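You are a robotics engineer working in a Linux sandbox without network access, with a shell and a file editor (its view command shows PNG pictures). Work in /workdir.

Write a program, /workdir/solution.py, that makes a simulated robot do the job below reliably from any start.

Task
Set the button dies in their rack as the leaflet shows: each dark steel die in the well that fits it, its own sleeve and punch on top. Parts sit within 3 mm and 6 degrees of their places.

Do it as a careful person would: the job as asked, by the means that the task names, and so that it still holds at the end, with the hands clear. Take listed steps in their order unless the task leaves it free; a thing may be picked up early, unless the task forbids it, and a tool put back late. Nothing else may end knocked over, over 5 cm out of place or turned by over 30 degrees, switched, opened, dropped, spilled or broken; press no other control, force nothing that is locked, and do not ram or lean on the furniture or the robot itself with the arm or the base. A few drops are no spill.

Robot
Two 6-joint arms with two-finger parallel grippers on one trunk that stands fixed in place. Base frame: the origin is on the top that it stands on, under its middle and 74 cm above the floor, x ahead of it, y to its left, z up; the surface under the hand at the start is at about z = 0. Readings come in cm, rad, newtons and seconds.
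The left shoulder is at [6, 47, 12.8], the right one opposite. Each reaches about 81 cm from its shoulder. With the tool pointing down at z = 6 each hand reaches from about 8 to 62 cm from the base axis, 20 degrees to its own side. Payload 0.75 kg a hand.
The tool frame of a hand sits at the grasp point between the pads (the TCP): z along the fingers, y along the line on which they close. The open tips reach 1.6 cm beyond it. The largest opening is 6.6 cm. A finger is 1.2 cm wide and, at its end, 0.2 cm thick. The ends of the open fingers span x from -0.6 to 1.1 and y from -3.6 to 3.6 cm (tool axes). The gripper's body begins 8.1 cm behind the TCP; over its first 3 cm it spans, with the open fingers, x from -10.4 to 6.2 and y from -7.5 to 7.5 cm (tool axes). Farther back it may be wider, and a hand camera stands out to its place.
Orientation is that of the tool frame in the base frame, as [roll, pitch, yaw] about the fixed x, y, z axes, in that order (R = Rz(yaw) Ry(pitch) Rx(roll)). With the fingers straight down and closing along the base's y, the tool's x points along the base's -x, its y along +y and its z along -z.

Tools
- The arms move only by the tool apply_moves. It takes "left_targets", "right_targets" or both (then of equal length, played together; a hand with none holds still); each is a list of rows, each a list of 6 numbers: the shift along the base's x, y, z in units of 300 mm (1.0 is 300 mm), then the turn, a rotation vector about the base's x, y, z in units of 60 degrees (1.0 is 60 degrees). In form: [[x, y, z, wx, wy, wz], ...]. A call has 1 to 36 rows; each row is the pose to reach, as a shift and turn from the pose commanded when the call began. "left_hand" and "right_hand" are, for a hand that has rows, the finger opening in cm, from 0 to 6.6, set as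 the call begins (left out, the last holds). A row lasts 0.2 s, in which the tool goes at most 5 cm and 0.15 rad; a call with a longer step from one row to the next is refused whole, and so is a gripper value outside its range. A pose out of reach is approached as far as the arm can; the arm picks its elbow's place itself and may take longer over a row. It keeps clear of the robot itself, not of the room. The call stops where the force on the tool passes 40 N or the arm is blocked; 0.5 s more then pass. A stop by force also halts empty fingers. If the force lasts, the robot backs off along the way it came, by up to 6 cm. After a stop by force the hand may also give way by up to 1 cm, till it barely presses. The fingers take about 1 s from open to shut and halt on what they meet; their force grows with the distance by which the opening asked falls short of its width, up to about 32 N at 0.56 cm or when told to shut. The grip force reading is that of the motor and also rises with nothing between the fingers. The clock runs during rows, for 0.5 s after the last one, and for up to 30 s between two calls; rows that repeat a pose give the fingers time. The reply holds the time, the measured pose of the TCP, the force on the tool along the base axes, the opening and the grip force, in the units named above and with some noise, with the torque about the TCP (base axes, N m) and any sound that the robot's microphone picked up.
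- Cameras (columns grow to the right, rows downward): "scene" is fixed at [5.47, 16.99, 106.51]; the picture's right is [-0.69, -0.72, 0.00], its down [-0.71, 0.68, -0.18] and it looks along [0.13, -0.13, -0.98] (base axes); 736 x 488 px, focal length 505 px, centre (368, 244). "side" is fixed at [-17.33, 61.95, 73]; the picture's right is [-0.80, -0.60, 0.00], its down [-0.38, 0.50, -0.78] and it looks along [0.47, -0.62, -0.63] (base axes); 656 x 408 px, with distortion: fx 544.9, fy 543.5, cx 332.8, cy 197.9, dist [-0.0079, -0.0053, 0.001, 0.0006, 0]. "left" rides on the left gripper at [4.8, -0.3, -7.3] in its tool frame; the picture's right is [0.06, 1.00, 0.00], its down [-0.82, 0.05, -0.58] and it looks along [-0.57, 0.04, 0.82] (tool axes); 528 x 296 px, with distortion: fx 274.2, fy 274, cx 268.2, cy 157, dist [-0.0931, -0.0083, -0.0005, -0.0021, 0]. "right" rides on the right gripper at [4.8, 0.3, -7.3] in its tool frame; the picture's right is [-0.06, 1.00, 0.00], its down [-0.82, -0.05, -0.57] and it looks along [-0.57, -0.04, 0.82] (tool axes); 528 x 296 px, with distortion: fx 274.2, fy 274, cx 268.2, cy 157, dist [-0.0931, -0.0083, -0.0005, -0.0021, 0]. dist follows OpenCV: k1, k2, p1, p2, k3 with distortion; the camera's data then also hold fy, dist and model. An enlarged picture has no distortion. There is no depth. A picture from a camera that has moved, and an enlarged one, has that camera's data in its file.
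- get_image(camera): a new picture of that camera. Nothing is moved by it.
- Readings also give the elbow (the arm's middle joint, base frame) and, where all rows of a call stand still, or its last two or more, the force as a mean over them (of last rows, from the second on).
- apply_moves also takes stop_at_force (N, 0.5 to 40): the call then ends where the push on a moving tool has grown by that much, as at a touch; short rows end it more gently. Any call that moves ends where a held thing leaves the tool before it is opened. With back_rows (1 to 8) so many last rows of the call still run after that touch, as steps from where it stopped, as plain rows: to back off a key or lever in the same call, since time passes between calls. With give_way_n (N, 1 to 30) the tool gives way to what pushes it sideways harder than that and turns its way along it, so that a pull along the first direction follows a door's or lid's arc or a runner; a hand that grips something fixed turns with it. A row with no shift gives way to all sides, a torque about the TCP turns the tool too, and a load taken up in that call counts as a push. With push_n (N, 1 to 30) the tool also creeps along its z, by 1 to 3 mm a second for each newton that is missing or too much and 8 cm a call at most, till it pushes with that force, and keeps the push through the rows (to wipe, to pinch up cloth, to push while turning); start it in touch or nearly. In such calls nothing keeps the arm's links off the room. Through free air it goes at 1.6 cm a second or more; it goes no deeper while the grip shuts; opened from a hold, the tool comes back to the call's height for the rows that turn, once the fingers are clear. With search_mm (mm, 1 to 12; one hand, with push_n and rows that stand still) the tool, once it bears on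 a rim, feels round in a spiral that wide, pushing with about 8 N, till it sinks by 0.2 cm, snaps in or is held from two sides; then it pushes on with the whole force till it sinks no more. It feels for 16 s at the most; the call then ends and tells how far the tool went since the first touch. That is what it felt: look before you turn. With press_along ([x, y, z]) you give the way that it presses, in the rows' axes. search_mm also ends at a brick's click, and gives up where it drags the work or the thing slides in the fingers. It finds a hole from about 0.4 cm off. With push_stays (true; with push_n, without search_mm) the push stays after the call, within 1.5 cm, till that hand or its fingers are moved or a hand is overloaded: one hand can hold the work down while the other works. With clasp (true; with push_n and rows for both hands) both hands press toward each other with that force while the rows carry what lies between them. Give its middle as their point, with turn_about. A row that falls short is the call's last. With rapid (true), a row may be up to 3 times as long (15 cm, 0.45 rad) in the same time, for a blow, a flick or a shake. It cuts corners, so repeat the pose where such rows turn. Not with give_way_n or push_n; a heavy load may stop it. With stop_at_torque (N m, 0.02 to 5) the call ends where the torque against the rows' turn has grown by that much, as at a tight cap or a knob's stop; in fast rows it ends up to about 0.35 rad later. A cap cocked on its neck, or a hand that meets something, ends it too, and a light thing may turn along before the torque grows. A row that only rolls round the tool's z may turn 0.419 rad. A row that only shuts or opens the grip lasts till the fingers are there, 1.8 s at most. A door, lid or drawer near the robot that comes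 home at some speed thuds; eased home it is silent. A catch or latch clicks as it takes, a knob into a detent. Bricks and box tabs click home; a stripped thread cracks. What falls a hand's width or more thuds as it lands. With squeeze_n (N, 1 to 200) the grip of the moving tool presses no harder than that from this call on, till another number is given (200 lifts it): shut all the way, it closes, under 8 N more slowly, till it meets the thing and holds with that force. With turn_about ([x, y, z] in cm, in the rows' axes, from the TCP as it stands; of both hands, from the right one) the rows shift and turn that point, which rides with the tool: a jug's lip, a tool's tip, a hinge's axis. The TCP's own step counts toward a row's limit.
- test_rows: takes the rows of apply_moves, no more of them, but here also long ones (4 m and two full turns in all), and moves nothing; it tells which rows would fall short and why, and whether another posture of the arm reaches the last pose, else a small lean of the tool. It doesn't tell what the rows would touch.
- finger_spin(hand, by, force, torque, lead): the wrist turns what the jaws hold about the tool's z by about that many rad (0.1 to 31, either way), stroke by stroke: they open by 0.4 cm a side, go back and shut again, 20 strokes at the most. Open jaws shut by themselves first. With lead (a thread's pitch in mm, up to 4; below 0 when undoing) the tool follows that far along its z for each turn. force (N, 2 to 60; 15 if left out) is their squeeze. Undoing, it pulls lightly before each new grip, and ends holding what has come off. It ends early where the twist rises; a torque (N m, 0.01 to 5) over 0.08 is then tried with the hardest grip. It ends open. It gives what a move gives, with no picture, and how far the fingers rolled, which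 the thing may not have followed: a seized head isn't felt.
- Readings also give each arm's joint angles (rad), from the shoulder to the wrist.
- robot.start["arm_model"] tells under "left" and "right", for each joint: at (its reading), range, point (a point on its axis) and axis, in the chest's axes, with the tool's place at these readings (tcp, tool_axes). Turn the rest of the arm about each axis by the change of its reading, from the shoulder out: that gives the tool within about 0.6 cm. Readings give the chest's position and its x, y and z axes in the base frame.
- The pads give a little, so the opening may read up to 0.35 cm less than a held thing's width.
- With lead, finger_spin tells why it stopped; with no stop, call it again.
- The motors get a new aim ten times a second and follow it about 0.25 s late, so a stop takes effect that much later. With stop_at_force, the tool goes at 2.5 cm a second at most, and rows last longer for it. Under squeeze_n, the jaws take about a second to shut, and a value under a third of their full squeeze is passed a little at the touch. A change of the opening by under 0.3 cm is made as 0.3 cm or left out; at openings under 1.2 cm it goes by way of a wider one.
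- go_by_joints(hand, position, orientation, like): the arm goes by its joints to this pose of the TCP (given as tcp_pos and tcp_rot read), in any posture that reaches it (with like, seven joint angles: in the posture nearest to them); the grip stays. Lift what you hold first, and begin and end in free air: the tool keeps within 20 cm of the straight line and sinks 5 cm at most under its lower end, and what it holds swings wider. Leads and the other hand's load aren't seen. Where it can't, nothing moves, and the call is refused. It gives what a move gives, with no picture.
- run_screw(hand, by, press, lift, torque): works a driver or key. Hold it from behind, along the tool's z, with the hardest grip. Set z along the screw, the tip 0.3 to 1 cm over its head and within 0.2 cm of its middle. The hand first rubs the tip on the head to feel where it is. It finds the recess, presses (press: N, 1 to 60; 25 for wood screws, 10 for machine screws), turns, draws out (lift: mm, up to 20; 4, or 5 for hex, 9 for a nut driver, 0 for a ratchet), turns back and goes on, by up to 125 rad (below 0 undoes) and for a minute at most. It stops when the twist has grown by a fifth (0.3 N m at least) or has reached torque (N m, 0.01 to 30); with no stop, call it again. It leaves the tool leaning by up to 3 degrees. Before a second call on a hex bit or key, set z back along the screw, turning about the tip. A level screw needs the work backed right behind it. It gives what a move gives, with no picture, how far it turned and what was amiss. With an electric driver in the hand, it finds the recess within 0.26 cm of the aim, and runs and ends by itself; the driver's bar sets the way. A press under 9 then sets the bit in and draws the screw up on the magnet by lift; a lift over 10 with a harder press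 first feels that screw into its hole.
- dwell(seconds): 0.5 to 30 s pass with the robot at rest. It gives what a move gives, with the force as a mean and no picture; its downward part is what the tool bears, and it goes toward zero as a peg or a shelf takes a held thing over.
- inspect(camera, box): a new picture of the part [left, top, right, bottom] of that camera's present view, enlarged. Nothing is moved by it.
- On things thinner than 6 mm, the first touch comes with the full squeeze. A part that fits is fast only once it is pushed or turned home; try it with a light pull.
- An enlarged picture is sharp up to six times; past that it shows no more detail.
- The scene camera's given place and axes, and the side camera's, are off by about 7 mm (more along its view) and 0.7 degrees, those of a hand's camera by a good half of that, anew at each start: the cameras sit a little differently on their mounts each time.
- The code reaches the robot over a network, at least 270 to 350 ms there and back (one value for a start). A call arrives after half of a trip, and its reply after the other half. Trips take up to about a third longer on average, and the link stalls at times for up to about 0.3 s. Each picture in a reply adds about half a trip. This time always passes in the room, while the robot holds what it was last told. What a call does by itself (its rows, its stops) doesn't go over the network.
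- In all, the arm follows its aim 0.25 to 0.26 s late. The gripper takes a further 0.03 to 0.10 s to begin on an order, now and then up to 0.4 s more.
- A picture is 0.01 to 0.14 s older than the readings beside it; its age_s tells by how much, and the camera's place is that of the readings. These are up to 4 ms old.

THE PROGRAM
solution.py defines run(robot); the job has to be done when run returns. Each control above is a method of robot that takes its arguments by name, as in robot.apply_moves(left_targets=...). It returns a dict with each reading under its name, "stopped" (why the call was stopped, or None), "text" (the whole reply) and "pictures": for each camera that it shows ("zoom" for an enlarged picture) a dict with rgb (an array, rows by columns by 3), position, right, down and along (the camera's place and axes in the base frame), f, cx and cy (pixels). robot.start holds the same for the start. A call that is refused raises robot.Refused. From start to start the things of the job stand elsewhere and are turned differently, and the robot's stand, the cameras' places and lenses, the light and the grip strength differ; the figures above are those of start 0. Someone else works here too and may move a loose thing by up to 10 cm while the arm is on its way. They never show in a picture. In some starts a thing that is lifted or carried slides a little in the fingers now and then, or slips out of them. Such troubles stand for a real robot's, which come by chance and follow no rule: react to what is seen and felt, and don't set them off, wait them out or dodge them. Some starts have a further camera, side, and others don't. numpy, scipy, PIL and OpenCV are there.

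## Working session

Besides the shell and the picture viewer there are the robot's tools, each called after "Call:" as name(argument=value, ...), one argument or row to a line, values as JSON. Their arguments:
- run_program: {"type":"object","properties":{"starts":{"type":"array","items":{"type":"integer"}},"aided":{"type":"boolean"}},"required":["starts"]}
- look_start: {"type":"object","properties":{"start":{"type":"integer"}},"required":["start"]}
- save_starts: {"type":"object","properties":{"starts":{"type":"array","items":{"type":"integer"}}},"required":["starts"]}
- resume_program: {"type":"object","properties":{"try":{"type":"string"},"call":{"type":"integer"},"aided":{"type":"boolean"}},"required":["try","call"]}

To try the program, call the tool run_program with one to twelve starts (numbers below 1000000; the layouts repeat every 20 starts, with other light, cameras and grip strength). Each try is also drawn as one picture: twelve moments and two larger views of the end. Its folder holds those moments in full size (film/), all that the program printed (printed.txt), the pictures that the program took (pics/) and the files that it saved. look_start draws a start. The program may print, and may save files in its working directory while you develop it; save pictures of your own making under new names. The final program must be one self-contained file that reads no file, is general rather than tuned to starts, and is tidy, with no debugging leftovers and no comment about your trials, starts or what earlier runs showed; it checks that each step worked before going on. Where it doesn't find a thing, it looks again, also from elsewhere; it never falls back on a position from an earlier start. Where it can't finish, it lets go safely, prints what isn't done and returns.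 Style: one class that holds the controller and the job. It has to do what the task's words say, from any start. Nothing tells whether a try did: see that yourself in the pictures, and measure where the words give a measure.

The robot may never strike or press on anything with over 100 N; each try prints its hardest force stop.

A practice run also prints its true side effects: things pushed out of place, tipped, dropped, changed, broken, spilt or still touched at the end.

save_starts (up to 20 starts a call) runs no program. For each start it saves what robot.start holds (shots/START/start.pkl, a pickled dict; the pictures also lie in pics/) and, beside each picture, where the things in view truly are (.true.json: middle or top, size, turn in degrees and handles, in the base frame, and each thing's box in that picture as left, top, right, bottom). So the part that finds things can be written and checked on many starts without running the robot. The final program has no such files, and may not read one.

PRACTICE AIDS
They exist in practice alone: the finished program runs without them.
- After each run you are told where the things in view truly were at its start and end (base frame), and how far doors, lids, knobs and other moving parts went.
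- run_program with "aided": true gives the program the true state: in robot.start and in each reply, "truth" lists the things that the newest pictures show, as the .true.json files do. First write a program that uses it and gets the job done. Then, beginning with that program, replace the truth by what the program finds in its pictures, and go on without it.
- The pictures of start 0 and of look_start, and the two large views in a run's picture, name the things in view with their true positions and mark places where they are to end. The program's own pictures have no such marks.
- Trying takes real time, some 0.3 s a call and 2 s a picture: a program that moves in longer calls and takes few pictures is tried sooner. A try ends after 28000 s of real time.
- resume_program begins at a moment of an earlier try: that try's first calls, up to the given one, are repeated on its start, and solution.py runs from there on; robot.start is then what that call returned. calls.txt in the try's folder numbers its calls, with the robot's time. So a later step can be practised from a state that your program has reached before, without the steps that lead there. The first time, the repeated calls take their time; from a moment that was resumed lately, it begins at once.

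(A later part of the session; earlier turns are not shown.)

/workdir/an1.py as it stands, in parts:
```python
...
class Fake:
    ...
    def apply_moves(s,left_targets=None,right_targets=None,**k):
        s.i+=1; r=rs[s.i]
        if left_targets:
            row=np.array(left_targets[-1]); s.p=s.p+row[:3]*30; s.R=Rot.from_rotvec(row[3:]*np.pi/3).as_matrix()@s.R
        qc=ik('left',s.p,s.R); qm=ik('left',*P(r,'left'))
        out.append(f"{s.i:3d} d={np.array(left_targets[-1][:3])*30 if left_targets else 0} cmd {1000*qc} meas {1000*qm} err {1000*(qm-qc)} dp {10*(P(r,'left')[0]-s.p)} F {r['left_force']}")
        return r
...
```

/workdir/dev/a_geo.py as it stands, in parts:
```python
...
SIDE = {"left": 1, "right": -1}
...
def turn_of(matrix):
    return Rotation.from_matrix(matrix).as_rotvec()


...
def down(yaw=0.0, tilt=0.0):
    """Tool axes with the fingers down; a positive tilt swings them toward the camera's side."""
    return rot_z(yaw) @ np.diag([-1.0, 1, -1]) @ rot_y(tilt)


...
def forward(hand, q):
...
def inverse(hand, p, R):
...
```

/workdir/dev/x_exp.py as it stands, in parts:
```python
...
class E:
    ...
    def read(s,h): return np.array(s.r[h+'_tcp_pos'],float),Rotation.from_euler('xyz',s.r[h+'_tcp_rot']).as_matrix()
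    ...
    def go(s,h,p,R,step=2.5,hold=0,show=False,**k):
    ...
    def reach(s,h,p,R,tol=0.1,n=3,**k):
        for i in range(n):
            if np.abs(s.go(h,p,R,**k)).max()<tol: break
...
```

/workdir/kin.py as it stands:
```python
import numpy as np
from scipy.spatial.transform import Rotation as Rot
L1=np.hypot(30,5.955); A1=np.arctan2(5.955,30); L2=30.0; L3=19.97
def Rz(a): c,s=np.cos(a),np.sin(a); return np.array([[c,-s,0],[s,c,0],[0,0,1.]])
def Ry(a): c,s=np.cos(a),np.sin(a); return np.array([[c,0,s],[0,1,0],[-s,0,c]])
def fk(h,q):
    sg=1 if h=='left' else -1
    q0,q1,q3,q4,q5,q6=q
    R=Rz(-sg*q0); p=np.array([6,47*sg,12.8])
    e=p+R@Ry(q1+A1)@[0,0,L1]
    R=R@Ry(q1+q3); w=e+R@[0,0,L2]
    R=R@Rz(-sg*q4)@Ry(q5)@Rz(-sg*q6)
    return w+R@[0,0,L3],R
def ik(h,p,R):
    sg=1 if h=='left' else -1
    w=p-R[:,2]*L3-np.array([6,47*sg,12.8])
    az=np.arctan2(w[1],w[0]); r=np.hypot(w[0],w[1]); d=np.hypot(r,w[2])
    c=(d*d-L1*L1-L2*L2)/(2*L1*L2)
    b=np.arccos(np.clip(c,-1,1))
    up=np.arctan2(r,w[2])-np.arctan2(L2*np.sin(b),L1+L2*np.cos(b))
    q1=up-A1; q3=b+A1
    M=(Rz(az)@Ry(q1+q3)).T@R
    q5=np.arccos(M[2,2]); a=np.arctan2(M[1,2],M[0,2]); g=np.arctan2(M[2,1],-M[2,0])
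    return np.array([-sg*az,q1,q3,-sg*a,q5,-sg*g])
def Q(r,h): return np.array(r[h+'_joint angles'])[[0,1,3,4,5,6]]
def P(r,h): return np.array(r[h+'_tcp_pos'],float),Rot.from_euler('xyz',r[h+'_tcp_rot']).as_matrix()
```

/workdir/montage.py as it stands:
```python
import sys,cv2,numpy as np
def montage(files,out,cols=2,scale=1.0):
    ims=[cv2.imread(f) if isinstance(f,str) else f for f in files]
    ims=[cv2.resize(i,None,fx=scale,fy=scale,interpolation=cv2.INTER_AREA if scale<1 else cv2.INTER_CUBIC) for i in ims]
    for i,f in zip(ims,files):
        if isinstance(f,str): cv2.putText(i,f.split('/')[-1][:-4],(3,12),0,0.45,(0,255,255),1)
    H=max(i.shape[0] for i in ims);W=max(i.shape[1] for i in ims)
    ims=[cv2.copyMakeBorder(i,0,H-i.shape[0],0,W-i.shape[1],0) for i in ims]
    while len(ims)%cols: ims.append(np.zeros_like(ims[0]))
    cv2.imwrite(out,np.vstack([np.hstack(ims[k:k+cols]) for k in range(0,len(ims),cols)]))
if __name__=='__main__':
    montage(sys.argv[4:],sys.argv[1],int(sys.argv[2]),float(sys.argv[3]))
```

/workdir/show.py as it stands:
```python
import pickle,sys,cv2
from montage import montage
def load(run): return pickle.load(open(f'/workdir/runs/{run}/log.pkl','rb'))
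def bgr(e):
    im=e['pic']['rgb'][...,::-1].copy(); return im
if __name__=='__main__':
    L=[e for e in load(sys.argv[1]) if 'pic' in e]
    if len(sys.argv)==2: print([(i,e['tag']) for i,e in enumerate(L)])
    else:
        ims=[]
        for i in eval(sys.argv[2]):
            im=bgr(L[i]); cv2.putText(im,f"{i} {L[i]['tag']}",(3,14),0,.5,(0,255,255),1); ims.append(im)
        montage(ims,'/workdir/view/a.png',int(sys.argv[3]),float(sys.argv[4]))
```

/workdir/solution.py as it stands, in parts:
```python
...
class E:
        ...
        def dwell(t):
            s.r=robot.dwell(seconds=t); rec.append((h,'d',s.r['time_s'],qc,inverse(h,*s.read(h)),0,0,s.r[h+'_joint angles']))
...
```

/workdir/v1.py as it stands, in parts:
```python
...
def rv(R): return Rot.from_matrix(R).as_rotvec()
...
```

```bash
cd /workdir; python3 - <<'E'
import pickle,numpy as np
np.set_printoptions(precision=1,suppress=True,linewidth=220,formatter={'float':lambda x:'%6.1f'%x})
R=pickle.load(open('runs/009_start0/rec.pkl','rb'))
R=[r for r in R if r[0]=='left']
q0=R[1][3]
for r in R[:68]: print(r[1],'%6.1f'%r[2],1000*(r[3]-q0),'|',1000*(r[4]-q0))
E
```

```text
m    9.3 [  40.0  -60.0  -60.0   50.0   50.0   50.0] | [  37.4  -31.3  -64.3   51.2   71.9   43.2]
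m   10.7 [   0.0    0.0    0.0    0.0    0.0    0.0] | [  -2.8   -5.9  -12.1    8.8   25.4   -9.2]
d   12.1 [   0.0    0.0    0.0    0.0    0.0    0.0] | [  -1.8   -5.3  -11.2    6.9   25.1   -7.8]
d   13.5 [   0.0    0.0    0.0    0.0    0.0    0.0] | [  -1.9   -5.3   -9.8    6.9   23.7   -7.9]
d   15.4 [   0.0    0.0    0.0    0.0    0.0    0.0] | [  -2.4   -5.7   -7.4    6.9   21.8   -8.4]
d   19.2 [   0.0    0.0    0.0    0.0    0.0    0.0] | [  -2.2   -4.5   -6.7    5.9   21.6   -8.0]
d   28.1 [   0.0    0.0    0.0    0.0    0.0    0.0] | [  -3.3   -2.7   -6.3    7.3   21.3   -9.4]
m   29.9 [ -40.0   60.0   60.0  -50.0  -50.0  -50.0] | [ -38.5   54.7   47.9  -46.1  -22.8  -55.1]
m   31.3 [   0.0    0.0    0.0    0.0    0.0    0.0] | [  -2.3   24.7    3.3   -2.5   15.7   -6.4]
d   32.7 [   0.0    0.0    0.0    0.0    0.0    0.0] | [  -1.6   24.5    0.8   -2.5   18.3   -5.7]
d   34.1 [   0.0    0.0    0.0    0.0    0.0    0.0] | [  -1.4   24.7   -1.3   -1.5   18.4   -5.8]
d   36.0 [   0.0    0.0    0.0    0.0    0.0    0.0] | [  -1.1   22.9   -0.9   -2.8   18.1   -5.1]
d   39.8 [   0.0    0.0    0.0    0.0    0.0    0.0] | [  -2.0   22.0   -3.4    2.8   20.0   -6.4]
d   48.7 [   0.0    0.0    0.0    0.0    0.0    0.0] | [  -2.0   17.7   -3.8    2.5   21.0   -5.3]
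m   49.7 [   1.0    3.2   -2.0    1.0    1.3    1.2] | [  -1.9   17.9   -4.8    2.5   21.8   -5.2]
m   50.8 [   1.9    6.5   -4.0    2.0    2.6    2.4] | [  -2.1   16.6   -3.3    3.5   19.9   -5.6]
m   51.9 [   2.9    9.7   -6.0    3.0    3.9    3.6] | [  -0.1   16.6   -4.0    1.7   19.6   -3.2]
m   52.9 [   3.8   13.0   -8.0    4.0    5.2    4.8] | [   1.2   16.8   -5.0    1.7   20.4   -1.9]
m   54.0 [   4.8   16.2  -10.0    5.0    6.5    6.0] | [   2.8   16.4   -9.8    3.4   26.5   -0.7]
m   55.0 [   5.8   19.5  -12.0    6.0    7.7    7.2] | [   3.9   17.3  -13.3    2.6   26.5   -0.3]
m   56.1 [   6.7   22.7  -14.0    7.0    9.0    8.4] | [   4.3   23.8  -19.2    6.6   33.6    1.2]
m   57.1 [   7.7   26.0  -16.0    8.0   10.3    9.6] | [   5.0   24.6  -19.8    6.6   33.5   -0.2]
m   58.2 [   8.6   29.2  -18.0    9.0   11.6   10.8] | [   5.5   25.0  -19.9    6.6   33.1    0.4]
m   59.3 [   9.6   32.5  -20.0   10.0   12.9   12.0] | [   7.1   32.1  -23.5   11.5   35.7    2.8]
m   60.3 [  10.6   35.7  -22.0   11.0   14.2   13.2] | [   8.3   33.1  -24.6   11.4   35.7    4.0]
m   61.4 [  11.5   39.0  -24.0   12.0   15.5   14.4] | [   9.6   36.3  -28.6   10.0   39.2    3.7]
m   62.5 [  12.5   42.2  -26.0   13.0   16.8   15.6] | [   9.4   42.8  -32.0   14.9   41.9   11.4]
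m   63.5 [  13.4   45.5  -28.0   14.0   18.1   16.8] | [  10.3   41.9  -30.6   14.1   38.7   11.4]
m   64.6 [  12.5   42.2  -26.0   13.0   16.8   15.6] | [  10.6   41.6  -30.0   14.1   38.4   11.8]
m   65.6 [  11.5   39.0  -24.0   12.0   15.5   14.4] | [  10.4   41.2  -30.3   15.0   37.4   11.3]
m   66.6 [  10.6   35.7  -22.0   11.0   14.2   13.2] | [  10.7   42.0  -32.2   14.0   40.1   11.8]
m   67.7 [   9.6   32.5  -20.0   10.0   12.9   12.0] | [  10.3   41.6  -31.4   15.0   38.1    9.2]
m   68.7 [   8.6   29.2  -18.0    9.0   11.6   10.8] | [   8.2   41.5  -31.3   15.0   38.0    9.2]
m   69.8 [   7.7   26.0  -16.0    8.0   10.3    9.6] | [   7.3   42.4  -32.8   15.0   38.6    8.3]
m   70.8 [   6.7   22.7  -14.0    7.0    9.0    8.4] | [   6.8   43.0  -26.9   14.6   30.9    7.7]
m   71.8 [   5.8   19.5  -12.0    6.0    7.7    7.2] | [   4.3   41.6  -24.9   14.6   30.3    5.2]
m   72.9 [   4.8   16.2  -10.0    5.0    6.5    6.0] | [   3.7   40.9  -24.1   14.6   30.1    4.6]
m   73.9 [   3.8   13.0   -8.0    4.0    5.2    4.8] | [   3.2   40.9  -24.5   14.6   30.6   -4.8]
m   75.1 [   2.9    9.7   -6.0    3.0    3.9    3.6] | [  -0.9   40.7  -24.8   14.6   31.2   -9.0]
m   76.1 [   1.9    6.5   -4.0    2.0    2.6    2.4] | [  -0.3   33.7  -17.0   10.2   25.8   -7.3]
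m   77.1 [   1.0    3.2   -2.0    1.0    1.3    1.2] | [  -1.0   31.8  -14.5   11.2   23.5   -8.4]
m   78.2 [   0.0    0.0    0.0   -0.0    0.0    0.0] | [  -1.0   27.8  -12.3    7.2   21.9   -7.4]
m   79.3 [  -1.0   -3.2    2.0   -1.0   -1.3   -1.2] | [  -2.0   27.3  -12.4    7.2   22.6   -8.4]
m   80.3 [  -1.9   -6.5    4.0   -2.0   -2.6   -2.4] | [  -2.3   21.9   -8.2    4.5   17.6   -8.1]
m   81.3 [  -2.9   -9.7    6.0   -3.0   -3.9   -3.6] | [  -2.8   17.5   -7.2    3.7   18.4   -8.3]
m   82.4 [  -3.8  -13.0    8.0   -4.0   -5.2   -4.8] | [  -4.7   17.2   -7.3    5.5   19.8   -8.6]
m   83.5 [  -4.8  -16.2   10.0   -5.0   -6.5   -6.0] | [  -3.6    9.6   -3.4    0.8   17.5   -8.4]
m   84.5 [  -5.8  -19.5   12.0   -6.0   -7.7   -7.2] | [  -4.8    8.8   -2.9    0.8   17.7   -9.5]
m   85.6 [  -4.8  -16.2   10.0   -5.0   -6.5   -6.0] | [  -4.9    8.9   -3.6    0.8   18.4   -7.7]
m   86.7 [  -3.8  -13.0    8.0   -4.0   -5.2   -4.8] | [  -5.2    7.7    0.8    0.8   15.2   -8.0]
m   87.7 [  -2.9   -9.7    6.0   -3.0   -3.9   -3.6] | [  -5.3    7.3    1.1    0.8   15.3   -8.1]
m   88.7 [  -1.9   -6.5    4.0   -2.0   -2.6   -2.4] | [  -6.2    7.7   -1.6    1.6   20.3  -10.2]
m   89.8 [  -1.0   -3.2    2.0   -1.0   -1.3   -1.2] | [  -4.4    7.4   -1.8   -0.2   19.8   -8.0]
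m   90.8 [   0.0    0.0    0.0   -0.0    0.0    0.0] | [  -3.5    6.5   -0.3    0.7   17.5   -6.3]
m   91.9 [   1.0    3.2   -2.0    1.0    1.3    1.2] | [  -3.4    5.2   -1.6    0.7   20.0   -6.2]
m   92.9 [   1.9    6.5   -4.0    2.0    2.6    2.4] | [  -3.2    5.7   -3.1    0.7   21.0   -6.0]
m   94.0 [   2.9    9.7   -6.0    3.0    3.9    3.6] | [  -0.3    6.1   -3.8    0.6   21.3   -3.0]
m   95.2 [   3.8   13.0   -8.0    4.0    5.2    4.8] | [  -0.8   12.8  -11.2    5.5   28.1   -4.7]
m   96.2 [   4.8   16.2  -10.0    5.0    6.5    6.0] | [  -0.1   12.6  -10.9    4.7   25.2   -3.9]
m   97.2 [   5.8   19.5  -12.0    6.0    7.7    7.2] | [   0.5   21.3  -17.3    9.1   29.9   -4.3]
m   98.2 [   6.7   22.7  -14.0    7.0    9.0    8.4] | [   3.8   23.3  -19.3    8.1   31.7   -1.7]
m   99.3 [   7.7   26.0  -16.0    8.0   10.3    9.6] | [   4.2   22.4  -18.1    9.1   29.6   -1.5]
m  100.4 [   8.6   29.2  -18.0    9.0   11.6   10.8] | [   4.7   29.5  -22.3   12.9   34.4    0.1]
m  101.4 [   9.6   32.5  -20.0   10.0   12.9   12.0] | [   5.5   30.1  -22.6   12.9   34.1    0.9]
m  102.5 [  10.6   35.7  -22.0   11.0   14.2   13.2] | [   8.4   32.5  -24.0   11.9   34.8    4.0]
m  103.6 [  11.5   39.0  -24.0   12.0   15.5   14.4] | [   9.7   34.2  -23.0   13.7   33.0    4.9]
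m  104.7 [  12.5   42.2  -26.0   13.0   16.8   15.6] | [   9.3   38.3  -26.5   15.5   35.6    4.1]
m  105.8 [  13.4   45.5  -28.0   14.0   18.1   16.8] | [   8.7   39.4  -28.0   17.3   37.0    3.1]
```

```bash
cd /workdir; python3 - <<'E'
import pickle,numpy as np
from kin import fk
from v1 import rv
np.set_printoptions(precision=1,suppress=True,linewidth=220,formatter={'float':lambda x:'%5.1f'%x})
R=pickle.load(open('runs/009_start0/rec.pkl','rb'))
R=[r for r in R if r[0]=='left']
q0=R[67][3]; p0,R0=fk('left',q0)
for r in R[68:148]:
    pc,Rc=fk('left',r[3]); p,Rr=fk('left',r[4]); ja=np.array(r[7])[[0,1,3,4,5,6]]
    print(1000*(r[3]-q0),'|',np.round(1000*(ja-q0)).astype(int),'|',10*(pc-p0),'|',10*(p-p0),1000*rv(Rr@R0.T))
E
```

```text
[  1.6   0.0   0.0   0.0   0.0   0.0] | [ -2  -6   0   3  20 -13] | [ -0.7  -0.4   0.0] | [ -0.6   3.6   2.7] [  9.6   8.8  -8.5]
[  3.2   0.0   0.0   0.0   0.0   0.0] | [ -2  -4   0   3  20 -11] | [ -1.4  -0.7   0.0] | [ -1.3   3.3   2.7] [  9.6   8.8  -8.5]
[  4.8   0.0   0.0   0.0   0.0   0.0] | [  0  -4   0   3  20 -11] | [ -2.1  -1.1   0.0] | [ -1.7   3.0   2.6] [  9.6   8.8  -8.5]
[  6.4   0.0   0.0   0.0   0.0   0.0] | [ 3 -3 -2  3 20 -7] | [ -2.8  -1.5   0.0] | [ -3.2   2.0   1.7] [ 10.6   8.8 -10.5]
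[  8.0   0.0   0.0   0.0   0.0   0.0] | [ 3 -3 -2  3 20 -7] | [ -3.5  -1.8   0.0] | [ -3.5   1.7   1.7] [ 11.6   9.8  -8.5]
[  9.6   0.0   0.0   0.0   0.0   0.0] | [ 5 -3 -2  3 20 -6] | [ -4.2  -2.2   0.0] | [ -3.7   1.3   1.8] [ 11.6   9.8  -8.5]
[ 11.2   0.0   0.0   0.0   0.0   0.0] | [ 8 -3 -2  3 20 -2] | [ -4.9  -2.6   0.0] | [ -5.4   0.3   1.8] [ 11.6   8.8  -9.5]
[ 12.8   0.0   0.0   0.0   0.0   0.0] | [ 8 -1 -3  3 20 -7] | [ -5.7  -2.9   0.0] | [ -5.5   0.2   1.8] [ 11.6   8.8 -13.5]
[ 11.2   0.0   0.0   0.0   0.0   0.0] | [ 8 -1 -3  3 20 -7] | [ -4.9  -2.6   0.0] | [ -5.5   0.1   1.8] [  8.6   8.8 -14.5]
[  9.6   0.0   0.0   0.0   0.0   0.0] | [ 8 -1 -3  3 20 -9] | [ -4.2  -2.2   0.0] | [ -5.4   0.0   1.8] [  8.6   8.8 -16.5]
[  8.0   0.0   0.0   0.0   0.0   0.0] | [ 7 -1 -3  4 20 -7] | [ -3.5  -1.8   0.0] | [ -4.9   0.2   1.7] [  9.6  10.8 -13.5]
[  6.4   0.0   0.0   0.0   0.0   0.0] | [ 7 -1 -3  4 20 -7] | [ -2.8  -1.5   0.0] | [ -4.9   0.6   1.7] [  9.6  10.8 -13.5]
[  4.8   0.0   0.0   0.0   0.0   0.0] | [ 3 -1 -3  4 20 -7] | [ -2.1  -1.1   0.0] | [ -3.5   1.0   1.7] [  9.6  10.8 -10.5]
[  3.2   0.0   0.0   0.0   0.0   0.0] | [ 3 -1 -5  4 20 -7] | [ -1.4  -0.7   0.0] | [ -3.1   1.1   1.6] [  9.6  10.8 -10.5]
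[  1.6   0.0   0.0   0.0   0.0   0.0] | [ 3 -1 -5  4 20 -9] | [ -0.7  -0.4   0.0] | [ -2.9   1.1   1.7] [  9.6  10.8 -10.5]
[  0.0   0.0   0.0   0.0   0.0   0.0] | [  0   1  -5   4  20 -11] | [  0.0   0.0   0.0] | [ -1.2   1.9   1.6] [  8.6  10.8  -8.5]
[  0.0   6.5   0.0   0.0   0.0   0.0] | [ 0  6 -7  3 24 -4] | [ -0.1   0.2  -3.2] | [ -1.4   2.4  -0.5] [ 16.5  12.9  -1.5]
[  0.0  13.0   0.0   0.0   0.0   0.0] | [ 0 13 -9  3 25 -4] | [ -0.3   0.5  -6.5] | [ -1.3   3.1  -4.0] [ 25.5  16.0  -1.4]
[  0.0  19.5   0.0   0.0   0.0   0.0] | [ 0 18 -9  4 25 -6] | [ -0.4   0.8  -9.7] | [ -1.6   2.8  -6.6] [ 26.5  20.0  -3.4]
[  0.0  26.0   0.0   0.0   0.0   0.0] | [  0  25 -10   4  25  -6] | [ -0.6   1.1 -12.9] | [ -1.5   3.1  -9.8] [ 33.4  23.1  -2.4]
[  0.0  32.5   0.0   0.0   0.0   0.0] | [  0  29 -10   3  24  -6] | [ -0.8   1.4 -16.2] | [ -1.5   2.9 -11.4] [ 35.4  22.1  -2.3]
[  0.0  39.0   0.0   0.0   0.0   0.0] | [  0  32 -10   3  22  -6] | [ -0.9   1.7 -19.4] | [ -1.3   2.8 -13.4] [ 37.4  23.1  -3.3]
[  0.0  45.5   0.0   0.0   0.0   0.0] | [-2 43 -9  3 22 -6] | [ -1.1   2.1 -22.6] | [ -1.4   3.3 -18.1] [ 45.4  27.2  -3.2]
[  0.0  52.0   0.0   0.0   0.0   0.0] | [-2 51 -9  3 24 -6] | [ -1.3   2.5 -25.8] | [ -1.9   4.2 -22.8] [ 55.3  32.3  -2.0]
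[  0.0  45.5   0.0   0.0   0.0   0.0] | [-2 51 -9  3 24 -6] | [ -1.1   2.1 -22.6] | [ -2.0   4.2 -22.9] [ 55.3  34.3  -2.0]
[  0.0  39.0   0.0   0.0   0.0   0.0] | [ 0 51 -9  3 22 -6] | [ -0.9   1.7 -19.4] | [ -2.2   4.4 -23.3] [ 56.3  33.3  -3.0]
[  0.0  32.5   0.0   0.0   0.0   0.0] | [ 0 51 -9  3 25 -6] | [ -0.8   1.4 -16.2] | [ -2.6   4.7 -23.1] [ 58.3  35.4  -1.9]
[  0.0  26.0   0.0   0.0   0.0   0.0] | [ 0 51 -9  3 25 -6] | [ -0.6   1.1 -12.9] | [ -2.6   4.8 -22.6] [ 58.3  33.4  -1.9]
[  0.0  19.5   0.0   0.0   0.0   0.0] | [ 0 48 -7  3 24 -6] | [ -0.4   0.8  -9.7] | [ -2.4   4.3 -21.8] [ 52.3  34.3  -3.0]
[  0.0  13.0   0.0   0.0   0.0   0.0] | [ 0 43 -7  4 24 -7] | [ -0.3   0.5  -6.5] | [ -2.5   4.2 -18.9] [ 49.4  32.2  -4.1]
[  0.0   6.5   0.0   0.0   0.0   0.0] | [ 0 32 -7  4 22 -7] | [ -0.1   0.2  -3.2] | [ -1.9   3.0 -13.7] [ 36.4  27.1  -4.3]
[  0.0   0.0   0.0   0.0   0.0   0.0] | [ 0 30 -7  4 24 -7] | [  0.0   0.0   0.0] | [ -2.4   3.5 -12.9] [ 38.4  27.1  -4.3]
[  0.0   0.0   4.0   0.0   0.0   0.0] | [ 0 30 -7  4 25 -7] | [ -0.5   0.9  -1.2] | [ -2.2   3.3 -12.3] [ 36.4  27.1  -4.3]
[  0.0   0.0   8.0   0.0   0.0   0.0] | [ 0 27 -5  4 22 -7] | [ -1.0   1.9  -2.3] | [ -2.0   3.5 -11.7] [ 35.4  25.1  -4.3]
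[  0.0   0.0  12.0   0.0   0.0   0.0] | [ 0 25  4  4 20 -7] | [ -1.5   2.9  -3.5] | [ -3.1   5.5 -13.4] [ 40.4  26.1  -4.3]
[  0.0   0.0  16.0   0.0   0.0   0.0] | [ 0 24  7  3 20 -7] | [ -2.0   3.8  -4.7] | [ -3.2   6.2 -13.6] [ 42.4  26.1  -5.2]
[  0.0   0.0  20.0   0.0   0.0   0.0] | [ 0 24 11  3 22 -7] | [ -2.6   4.8  -5.8] | [ -3.7   7.1 -14.0] [ 45.4  29.2  -4.2]
[  0.0   0.0  24.0   0.0   0.0   0.0] | [ 0 22 11  3 22 -7] | [ -3.1   5.8  -7.0] | [ -3.8   7.2 -13.8] [ 45.4  29.2  -4.2]
[  0.0   0.0  28.0   0.0   0.0   0.0] | [ 0 22 18  3 22 -7] | [ -3.6   6.7  -8.1] | [ -4.6   8.4 -15.3] [ 51.4  30.2  -4.1]
[  0.0   0.0  32.0   0.0   0.0   0.0] | [ 0 22 19  3 22 -7] | [ -4.1   7.7  -9.3] | [ -4.8   9.1 -15.7] [ 51.4  32.2  -4.0]
[  0.0   0.0  28.0   0.0   0.0   0.0] | [ 0 22 19  3 25 -7] | [ -3.6   6.7  -8.1] | [ -5.1   9.6 -15.4] [ 54.4  32.3  -4.0]
[  0.0   0.0  24.0   0.0   0.0   0.0] | [ -2  20  19   6  25 -11] | [ -3.1   5.8  -7.0] | [ -5.3   9.5 -15.2] [ 53.4  35.2  -6.0]
[  0.0   0.0  20.0   0.0   0.0   0.0] | [ -2  20  18   3  24 -11] | [ -2.6   4.8  -5.8] | [ -4.6   9.5 -14.7] [ 51.4  32.2  -6.0]
[  0.0   0.0  16.0   0.0   0.0   0.0] | [ -2  20  14   3  24 -11] | [ -2.0   3.8  -4.7] | [ -4.0   8.6 -13.7] [ 49.4  30.2  -6.1]
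[  0.0   0.0  12.0   0.0   0.0   0.0] | [-2 20 12  4 20 -9] | [ -1.5   2.9  -3.5] | [ -3.5   7.2 -12.8] [ 42.4  27.1  -6.2]
[  0.0   0.0   8.0   0.0   0.0   0.0] | [-2 18  4  4 22 -9] | [ -1.0   1.9  -2.3] | [ -2.4   5.3 -10.3] [ 35.5  23.1  -6.3]
[  0.0   0.0   4.0   0.0   0.0   0.0] | [-2 18 -5  4 27 -9] | [ -0.5   0.9  -1.2] | [ -2.0   4.2  -7.6] [ 31.5  22.0  -6.4]
[  0.0   0.0   0.0   0.0   0.0   0.0] | [ -2  18 -10   3  29  -9] | [  0.0   0.0   0.0] | [ -1.1   3.2  -6.0] [ 30.5  19.0  -6.4]
[  0.0   0.0   0.0   1.2   0.0   0.0] | [ -2  18 -12   3  29  -9] | [ -0.2  -0.1   0.0] | [ -0.9   3.1  -5.7] [ 28.5  18.0  -6.4]
[  0.0   0.0   0.0   2.5   0.0   0.0] | [ -2  18 -12   1  29  -9] | [ -0.4  -0.2   0.0] | [ -0.9   3.0  -5.5] [ 28.5  18.0  -6.4]
[  0.0   0.0   0.0   3.8   0.0   0.0] | [ -2  18 -10   6  22  -9] | [ -0.6  -0.3   0.0] | [ -1.0   2.1  -5.7] [ 23.5  18.0  -4.5]
[  0.0   0.0   0.0   5.0   0.0   0.0] | [-2 18 -9  6 22 -9] | [ -0.9  -0.5   0.0] | [ -1.1   2.1  -5.7] [ 21.5  18.0  -4.5]
[  0.0   0.0   0.0   6.3   0.0   0.0] | [-2 17 -9  6 22 -9] | [ -1.1  -0.6   0.0] | [ -1.1   2.2  -5.6] [ 21.5  18.0  -4.5]
[  0.0   0.0   0.0   7.5   0.0   0.0] | [-2 17 -7  6 20 -9] | [ -1.3  -0.7   0.0] | [ -1.2   2.2  -5.8] [ 21.5  18.0  -4.5]
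[  0.0   0.0   0.0   8.8   0.0   0.0] | [-2 17 -7 11 22 -4] | [ -1.5  -0.8   0.0] | [ -2.5   1.9  -5.9] [ 21.4  23.0   0.5]
[  0.0   0.0   0.0  10.0   0.0   0.0] | [-2 17 -7 11 22 -4] | [ -1.7  -0.9   0.0] | [ -2.7   2.0  -5.7] [ 21.4  23.0   0.5]
[  0.0   0.0   0.0   8.8   0.0   0.0] | [-2 17 -7 11 24 -4] | [ -1.5  -0.8   0.0] | [ -2.7   2.0  -5.5] [ 21.4  23.0   0.5]
[  0.0   0.0   0.0   7.5   0.0   0.0] | [-2 15 -7 11 24 -4] | [ -1.3  -0.7   0.0] | [ -2.6   2.1  -5.2] [ 21.4  23.0   0.5]
[  0.0   0.0   0.0   6.3   0.0   0.0] | [ 0 15 -9 11 24 -4] | [ -1.1  -0.6   0.0] | [ -2.6   2.1  -5.0] [ 21.4  23.0   0.5]
[  0.0   0.0   0.0   5.0   0.0   0.0] | [ 0 15 -9 11 24 -4] | [ -0.9  -0.5   0.0] | [ -2.6   2.0  -4.9] [ 21.4  23.0   0.5]
[  0.0   0.0   0.0   3.8   0.0   0.0] | [ 0 15 -9 11 24 -6] | [ -0.6  -0.3   0.0] | [ -2.6   2.0  -4.7] [ 19.4  23.0  -1.5]
[  0.0   0.0   0.0   2.5   0.0   0.0] | [-2 15 -9 11 24 -6] | [ -0.4  -0.2   0.0] | [ -2.4   1.8  -4.5] [ 19.4  23.0  -1.5]
[  0.0   0.0   0.0   1.2   0.0   0.0] | [-2 15 -9 10 24 -6] | [ -0.2  -0.1   0.0] | [ -2.3   1.7  -4.3] [ 19.4  23.0  -1.5]
[  0.0   0.0   0.0   0.0   0.0   0.0] | [ -2  15 -10  10  24  -6] | [  0.0   0.0   0.0] | [ -2.3   1.6  -4.1] [ 19.4  23.0  -1.5]
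[  0.0   0.0   0.0   0.0   2.2   0.0] | [ -2  15 -10   4  27  -6] | [ -0.2   0.4  -0.0] | [ -1.2   2.7  -3.9] [ 24.5  18.0  -3.4]
[  0.0   0.0   0.0   0.0   4.3   0.0] | [ -2  15 -10   4  27  -6] | [ -0.4   0.8  -0.0] | [ -1.2   2.7  -3.8] [ 22.5  18.0  -3.5]
[  0.0   0.0   0.0   0.0   6.5   0.0] | [ -2  15 -10   3  27  -6] | [ -0.6   1.1  -0.0] | [ -1.2   2.7  -3.7] [ 22.5  18.0  -3.5]
[  0.0   0.0   0.0   0.0   8.6   0.0] | [-2 13 -9  3 27 -4] | [ -0.8   1.5  -0.0] | [ -1.5   3.1  -4.2] [ 24.5  18.0  -1.4]
[  0.0   0.0   0.0   0.0  10.8   0.0] | [-2 13 -9  4 36 -4] | [ -1.0   1.9  -0.0] | [ -2.4   4.5  -4.1] [ 32.4  23.1  -1.4]
[  0.0   0.0   0.0   0.0  12.9   0.0] | [-2 13 -9  4 36 -4] | [ -1.2   2.3  -0.0] | [ -2.4   4.4  -4.0] [ 32.4  21.1  -1.4]
[  0.0   0.0   0.0   0.0  15.1   0.0] | [-2 13 -9  4 36 -4] | [ -1.4   2.6  -0.0] | [ -2.4   4.4  -3.8] [ 32.4  21.1  -1.4]
[  0.0   0.0   0.0   0.0  17.2   0.0] | [-2 13 -9  4 36 -4] | [ -1.6   3.0  -0.0] | [ -2.4   4.4  -3.8] [ 32.4  23.1  -1.4]
[  0.0   0.0   0.0   0.0  15.1   0.0] | [-2 13 -9  4 36 -4] | [ -1.4   2.6  -0.0] | [ -2.5   4.5  -3.8] [ 32.4  23.1  -1.4]
[  0.0   0.0   0.0   0.0  12.9   0.0] | [-2 13 -7  4 36 -4] | [ -1.2   2.3  -0.0] | [ -2.5   4.5  -3.8] [ 32.4  23.1  -1.4]
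[  0.0   0.0   0.0   0.0  10.8   0.0] | [-2 13 -9  4 36 -4] | [ -1.0   1.9  -0.0] | [ -2.5   4.5  -3.7] [ 32.4  23.1  -1.4]
[  0.0   0.0   0.0   0.0   8.6   0.0] | [-2 13 -9  4 36 -4] | [ -0.8   1.5  -0.0] | [ -2.5   4.7  -3.5] [ 32.4  21.1  -1.4]
[  0.0   0.0   0.0   0.0   6.5   0.0] | [-2 13 -9  4 29 -4] | [ -0.6   1.1  -0.0] | [ -1.6   3.2  -3.2] [ 24.5  18.0  -1.4]
[  0.0   0.0   0.0   0.0   4.3   0.0] | [-2 13 -9  4 29 -4] | [ -0.4   0.8  -0.0] | [ -1.6   3.2  -3.1] [ 24.5  18.0  -1.4]
[  0.0   0.0   0.0   0.0   2.2   0.0] | [-2 13 -9  4 29 -4] | [ -0.2   0.4  -0.0] | [ -1.6   3.1  -3.0] [ 24.5  18.0  -1.4]
[  0.0   0.0   0.0   0.0   0.0   0.0] | [ -2  13 -14   4  29  -4] | [  0.0   0.0   0.0] | [ -1.3   2.1  -2.0] [ 21.5  16.0  -1.5]
```

```bash
cd /workdir/dev; cat > r3.py <<'E'
def run(robot):
    s=E(robot); rng=np.random.default_rng(1); rec=[]
    for h,g in SIDE.items():
        p=np.array([30,g*(9 if h=='left' else 4),8.]); R=down(-g*1.57)
        s.go(h,p,R); s.reach(h,p,R)
        def cmd(qs,tag):
            pc,Rc=s.cmd[h]; rows=[]
            for q in qs:
                c=forward(h,q); rows.append([float(v) for v in np.r_[(c[0]-pc)/30,turn_of(c[1]@Rc.T)/(np.pi/3)]])
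            s.r=robot.apply_moves(**{h+'_targets':rows}); s.cmd[h]=c
            rec.append((h,tag,s.r['time_s'],q,s.read(h)))
        dz=inverse(h,p-Z*.1,R)-inverse(h,p,R); print(h,dz*1e4)
        K=np.array([.013,.036,.028,-.02,-.022,.02]); K[[1,2,4]]=np.abs(K[[1,2,4]])*np.sign(dz[[1,2,4]])
        for style in 'ABCD':
            for i in range(14):
                pt=p+rng.uniform(-.2,.2,3); q=inverse(h,pt,R)
                seq={'A':[1,1,0],'B':[1.3,1.3,.6,.2,0,0],'C':[2,2,0,0],'D':[1,1,1,.66,.33,0]}[style]
                cmd([q-a*K for a in seq],style+'h')
                s.r=robot.dwell(seconds=.7); rec.append((h,style+'d',s.r['time_s'],q,s.read(h)))
                n=1+2*(i%2); cmd([inverse(h,pt-Z*.7*(j+1)/n,R) for j in range(n)],style+'p%d'%n)
        s.go(h,[30,45*g,25],down(0))
    pickle.dump(rec,open('rec.pkl','wb'))
E
cat a_geo.py b_vis.py x_exp.py r3.py > ../solution.py
```

```text
(no output)
```

Call:
run_program(
  starts=[0],
  aided=true,
)

```text
start 0: the program crashed; ended at 136 s after 89 calls; force stops 0; side effects: none; picture: runs/010_start0/film.png
truly, at the start (base frame, cm): tiny button die middle [28.2, 15.7, 2.9], turned 60.0 degrees; tiny die sleeve middle [21.0, -1.6, 2.4], turned -63.0 degrees; tiny die punch middle [41.9, -23.5, 2.6], turned 84.0 degrees; small button die middle [31.0, -29.9, 2.9], turned -74.0 degrees; small die sleeve middle [27.7, 28.6, 2.4], turned 61.0 degrees; small die punch middle [37.3, -22.3, 2.6], turned -116.0 degrees; medium button die middle [21.2, 29.1, 2.9], turned -15.0 degrees; medium die sleeve middle [31.8, -35.5, 2.4], turned -69.0 degrees; medium die punch middle [41.9, 15.0, 2.6], turned -105.0 degrees; large button die middle [22.3, 16.8, 2.9], turned -168.0 degrees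; large die sleeve middle [22.9, -27.8, 2.4], turned 113.0 degrees; large die punch middle [37.1, 38.0, 1.8], turned 176.0 degrees; giant button die middle [30.0, -21.4, 2.9], turned -90.0 degrees; giant die sleeve middle [34.2, 22.2, 2.4], turned -15.0 degrees; giant die punch middle [20.7, -19.7, 2.6], turned 87.0 degrees; die rack middle [30.0, -2.0, 2.3], turned -90.0 degrees
truly, at the end (base frame, cm): tiny button die middle [28.2, 15.7, 2.9], turned 60.0 degrees; tiny die sleeve middle [21.0, -1.6, 2.4], turned -63.0 degrees; tiny die punch middle [41.9, -23.5, 2.6], turned 84.0 degrees; small button die middle [31.0, -29.9, 2.9], turned -74.0 degrees; small die sleeve middle [27.7, 28.6, 2.4], turned 61.0 degrees; small die punch middle [37.3, -22.3, 2.6], turned -116.0 degrees; medium button die middle [21.2, 29.1, 2.9], turned -15.0 degrees; medium die sleeve middle [31.8, -35.5, 2.4], turned -69.0 degrees; medium die punch middle [41.9, 15.0, 2.6], turned -105.0 degrees; large button die middle [22.3, 16.8, 2.9], turned -168.0 degrees; large die sleeve middle [22.9, -27.8, 2.4], turned 113.0 degrees; large die punch middle [37.1, 38.0, 1.8], turned 176.0 degrees; giant button die middle [30.0, -21.4, 2.9], turned -90.0 degrees; giant die sleeve middle [34.2, 22.2, 2.4], turned -15.0 degrees; giant die punch middle [20.7, -19.7, 2.6], turned 87.0 degrees; die rack middle [30.0, -2.0, 2.3], turned -90.0 degrees
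left [  0.    11.66  16.91   0.   -28.58   0.  ]
Traceback (most recent call last):
  File "solution.py", line 345, in run
    cmd([q-a*K for a in seq],style+'h')
    ~~~^^^^^^^^^^^^^^^^^^^^^^^^^^^^^^^^
  File "solution.py", line 337, in cmd
    s.r=robot.apply_moves(**{h+'_targets':rows}); s.cmd[h]=c
        ~~~~~~~~~~~~~~~~~^^^^^^^^^^^^^^^^^^^^^^^
Refused: row 1 steps farther than a row can; nothing moved
```

```bash
cd /workdir; cat > an14.py <<'E'
import pickle,numpy as np,sys
from kin import fk,ik
from v1 import rv
np.set_printoptions(precision=1,suppress=True,linewidth=220,formatter={'float':lambda x:'%5.1f'%x})
R=pickle.load(open(sys.argv[1],'rb'))
for h in('left','right'):
    E={}; prev=None
    for r in R:
        if r[0]!=h: continue
        pc,Rc=fk(h,r[3]); d=pc-[6,47*(1 if h=='left' else -1),0]; d[2]=0; d/=np.linalg.norm(d); B=np.array([d,[-d[1],d[0],0],[0,0,1]])
        e=np.r_[10*B@(r[4][0]-pc),1000*(ik(h,*r[4])-r[3])]
        E.setdefault(r[1],[]).append(e if r[1][1]=='h' else e-prev); prev=e
    for k,v in E.items(): v=np.array(v)[1:]; print(h,k.ljust(4),v.mean(0),v.std(0))
E
python3 an14.py runs/010_start0/rec.pkl
```

```text
Traceback (most recent call last):
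  File "/workdir/an14.py", line 5, in <module>
    R=pickle.load(open(sys.argv[1],'rb'))
                  ~~~~^^^^^^^^^^^^^^^^^^
FileNotFoundError: [Errno 2] No such file or directory: 'runs/010_start0/rec.pkl'
```

```bash
cd /workdir/dev; sed -i "s/'C':\[2,2,0,0\]/'C':[1,2,2,1,0,0]/" r3.py; cat a_geo.py b_vis.py x_exp.py r3.py > ../solution.py
```

```text
(no output)
```

Call:
run_program(
  starts=[0],
  aided=true,
)

```text
start 0: the program ran to its end; ended at 551 s after 345 calls; force stops 0; side effects: none; picture: runs/011_start0/film.png
truly, at the start (base frame, cm): tiny button die middle [28.2, 15.7, 2.9], turned 60.0 degrees; tiny die sleeve middle [21.0, -1.6, 2.4], turned -63.0 degrees; tiny die punch middle [41.9, -23.5, 2.6], turned 84.0 degrees; small button die middle [31.0, -29.9, 2.9], turned -74.0 degrees; small die sleeve middle [27.7, 28.6, 2.4], turned 61.0 degrees; small die punch middle [37.3, -22.3, 2.6], turned -116.0 degrees; medium button die middle [21.2, 29.1, 2.9], turned -15.0 degrees; medium die sleeve middle [31.8, -35.5, 2.4], turned -69.0 degrees; medium die punch middle [41.9, 15.0, 2.6], turned -105.0 degrees; large button die middle [22.3, 16.8, 2.9], turned -168.0 degrees; large die sleeve middle [22.9, -27.8, 2.4], turned 113.0 degrees; large die punch middle [37.1, 38.0, 1.8], turned 176.0 degrees; giant button die middle [30.0, -21.4, 2.9], turned -90.0 degrees; giant die sleeve middle [34.2, 22.2, 2.4], turned -15.0 degrees; giant die punch middle [20.7, -19.7, 2.6], turned 87.0 degrees; die rack middle [30.0, -2.0, 2.3], turned -90.0 degrees
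truly, at the end (base frame, cm): tiny button die middle [28.2, 15.7, 2.9], turned 60.0 degrees; tiny die sleeve middle [21.0, -1.6, 2.4], turned -63.0 degrees; tiny die punch middle [41.9, -23.5, 2.6], turned 84.0 degrees; small button die middle [31.0, -29.9, 2.9], turned -74.0 degrees; small die sleeve middle [27.7, 28.6, 2.4], turned 61.0 degrees; small die punch middle [37.3, -22.3, 2.6], turned -116.0 degrees; medium button die middle [21.2, 29.1, 2.9], turned -15.0 degrees; medium die sleeve middle [31.8, -35.5, 2.4], turned -69.0 degrees; medium die punch middle [41.9, 15.0, 2.6], turned -105.0 degrees; large button die middle [22.3, 16.8, 2.9], turned -168.0 degrees; large die sleeve middle [22.9, -27.8, 2.4], turned 113.0 degrees; large die punch middle [37.1, 38.0, 1.8], turned 176.0 degrees; giant button die middle [30.0, -21.4, 2.9], turned -90.0 degrees; giant die sleeve middle [34.2, 22.2, 2.4], turned -15.0 degrees; giant die punch middle [20.7, -19.7, 2.6], turned 87.0 degrees; small t-shirt middle [33.8, -50.0, 3.2], its own corners (two of the hem, then the upper outer ends) [[24.0, -52.9, 0.6], [32.9, -54.2, 0.2], [40.9, -57.2, 0.3], [30.3, -40.6, 0.1]], the middle of its top edge [43.7, -46.5, 1.0], 23% lying open
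left [  0.    11.66  16.91   0.   -28.58   0.  ]
right [  0.     9.48  18.41   0.   -27.89   0.  ]
```

```bash
cd /workdir; python3 an14.py runs/011_start0/rec.pkl
```

```text
left Ah   [ -1.3   0.6   6.5  -4.8  -7.3 -11.3   8.1  25.1 -11.0] [  0.7   0.7   0.8   1.9   3.4   4.7   2.4   3.4   2.3]
left Ad   [ -0.3   0.1  -1.0   0.1   1.6   1.1  -0.9  -0.6   0.3] [  0.2   0.1   0.5   0.8   1.4   1.2   1.4   1.5   1.3]
left Ap1  [  0.2  -0.1   0.8   0.1  -0.5  -2.0   0.1   2.4  -0.0] [  0.5   0.3   0.7   0.6   1.0   3.6   0.5   3.0   0.7]
left Ap3  [  0.2  -0.0   0.8   0.2  -1.1  -1.1  -0.3   1.4   0.8] [  0.9   0.2   0.7   0.7   3.6   4.6   0.7   3.4   1.7]
left Bh   [ -1.5   0.8   5.3  -4.4  -5.7  -9.7   6.0  23.4  -8.5] [  0.7   0.6   0.7   1.4   2.9   4.0   1.7   2.9   2.5]
left Bd   [ -0.2  -0.1  -0.4   0.3   0.9   0.1  -0.2   0.6   0.5] [  0.1   0.3   0.1   0.7   0.5   0.9   1.0   1.2   1.3]
left Bp1  [  0.3  -0.1   1.1   0.2  -1.3  -1.9  -0.0   2.4   0.1] [  0.5   0.4   0.7   0.9   2.0   3.0   0.9   2.0   1.0]
left Bp3  [ -0.0  -0.1   1.4   0.3  -2.5  -0.9  -0.0   2.6  -0.2] [  0.7   0.4   0.8   1.1   2.3   4.8   0.9   4.0   0.9]
left Ch   [ -1.4   0.3   5.6  -3.1  -6.3  -9.6   5.9  23.1  -9.7] [  0.8   0.8   1.2   2.4   4.2   4.8   2.4   3.6   3.7]
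left Cd   [ -0.2   0.0  -0.4   0.2   0.2   1.2  -0.5  -0.6   0.2] [  0.1   0.1   0.1   0.3   0.6   1.3   0.6   1.3   0.6]
left Cp1  [  0.2   0.1   1.0  -0.2  -1.1  -1.9   0.2   2.5   0.5] [  0.5   0.1   0.5   0.5   1.7   1.7   1.0   1.6   1.1]
left Cp3  [  0.2   0.1   1.1  -0.2  -1.2  -2.1  -0.1   2.8  -0.3] [  0.3   0.1   1.2   0.2   2.7   0.5   0.2   2.4   0.2]
left Dh   [ -1.1   0.9   6.0  -5.5  -5.9 -11.9   8.6  24.9 -10.7] [  0.5   0.7   0.8   1.7   2.1   4.1   1.3   4.4   3.1]
left Dd   [ -0.2  -0.1  -0.7   0.4   0.7   1.2  -0.5  -0.9   0.7] [  0.1   0.2   0.2   0.5   0.4   0.9   0.6   1.1   0.6]
left Dp1  [  0.2  -0.1   1.1   0.1  -0.9  -2.5   0.1   3.2  -0.1] [  0.4   0.1   0.4   0.3   1.3   2.0   0.2   1.1   0.3]
left Dp3  [  0.1  -0.2   0.7   0.2  -1.9   0.3   0.6   0.1  -0.1] [  0.6   0.4   0.8   1.0   2.7   2.7   0.6   1.5   1.2]
right Ah   [ -1.7  -0.7   4.9  -5.8  -5.8  -7.0  11.2  19.6 -12.0] [  0.6   1.0   0.8   1.9   2.8   4.7   1.5   3.5   2.0]
right Ad   [ -0.3   0.1  -1.2   0.7   1.2   2.1  -1.2  -1.8   1.1] [  0.2   0.2   0.4   0.5   1.0   1.7   1.1   1.2   1.5]
right Ap1  [ -0.3   0.0   0.5  -0.1  -2.0   1.8   0.4   0.1  -0.4] [  0.4   0.1   0.5   0.4   2.4   4.1   0.5   3.0   0.5]
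right Ap3  [ -0.2   0.1   0.9   0.2  -2.8   1.5  -0.0   0.1   0.3] [  0.3   0.2   0.9   0.6   1.9   2.0   1.0   2.7   1.2]
right Bh   [ -1.7  -0.8   4.3  -5.1  -5.7  -5.0   8.8  17.0  -9.3] [  0.6   0.7   0.6   2.1   1.8   3.8   2.3   2.6   3.1]
right Bd   [ -0.3   0.0  -0.6  -0.1   0.7   1.0   0.2  -0.1  -0.4] [  0.2   0.1   0.3   0.4   0.8   1.6   1.0   1.4   1.1]
right Bp1  [  0.0   0.2   1.3   0.5  -1.8  -1.4  -0.2   2.6   0.6] [  0.6   0.2   0.5   0.5   2.8   3.8   0.8   2.8   0.9]
right Bp3  [ -0.2   0.4   0.8   1.0  -3.1   2.3  -0.8  -1.2   1.7] [  0.5   0.4   0.6   0.8   1.7   3.0   0.5   2.0   1.6]
right Ch   [ -2.1  -0.0   4.4  -4.0  -6.5  -4.2   9.9  18.0 -10.9] [  1.0   0.9   0.9   2.0   4.6   7.1   1.8   4.5   3.1]
right Cd   [ -0.2   0.0  -0.6   0.2   0.4   1.3  -0.4  -0.7   0.3] [  0.1   0.1   0.3   0.3   0.9   1.5   0.6   1.6   0.5]
right Cp1  [  0.0   0.0   0.8  -0.0  -1.7   0.2   0.1   0.4   0.1] [  0.7   0.2   0.3   0.4   2.4   4.7   0.8   2.7   1.1]
right Cp3  [ -0.2  -0.1   1.0  -0.2  -2.5   0.8   0.0   0.7   0.6] [  0.9   0.1   1.2   0.3   3.1   6.1   0.6   3.9   0.8]
right Dh   [ -2.1  -1.0   4.4  -5.9  -6.7  -3.8   9.8  17.5 -10.5] [  0.5   0.5   0.6   1.0   3.3   5.2   1.3   4.3   2.3]
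right Dd   [ -0.2   0.1  -0.6   0.2   0.8   0.7  -0.2  -0.0  -0.0] [  0.1   0.2   0.2   0.5   0.8   1.0   0.6   1.5   1.2]
right Dp1  [  0.3   0.1   1.0   0.2  -0.2  -3.1  -0.0   3.4   0.0] [  0.4   0.3   0.8   0.6   2.3   3.0   0.5   2.1   0.7]
right Dp3  [ -0.1   0.3   1.0   0.6  -1.9  -0.2   0.2   1.5   1.0] [  0.5   0.3   0.5   0.9   1.4   3.4   0.8   3.3   1.6]
```

```bash
cd /workdir; python3 show.py 008_start0 | cut -c850-2000; python3 - <<'E'
from show import *
L=[e for e in load('008_start0') if 'pic' in e]
idx=[i for i,e in enumerate(L) if e.get('part') and e['tag'] in('around','held','near','after') and e['part'] in(('sleeve',0),('punch',1))]
print(idx)
ims=[]
for i in idx[:6]+[38,49]:
    ims.append(bgr(L[i]))
montage(ims[:6],'view/a.png',2,1.7)
E
```

```text
, 'near'), (63, 'in'), (64, 'in'), (65, 'after'), (66, 'above'), (67, 'around'), (68, 'shut'), (69, 'held'), (70, 'over'), (71, 'over'), (72, 'near'), (73, 'in'), (74, 'in'), (75, 'after'), (76, 'above'), (77, 'around'), (78, 'shut'), (79, 'held'), (80, 'over'), (81, 'over'), (82, 'near'), (83, 'in'), (84, 'in'), (85, 'near'), (86, 'in'), (87, 'in'), (88, 'near'), (89, 'in'), (90, 'in'), (91, 'after')]
[67, 69, 72, 75, 77, 79, 82, 85, 88, 91]
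```

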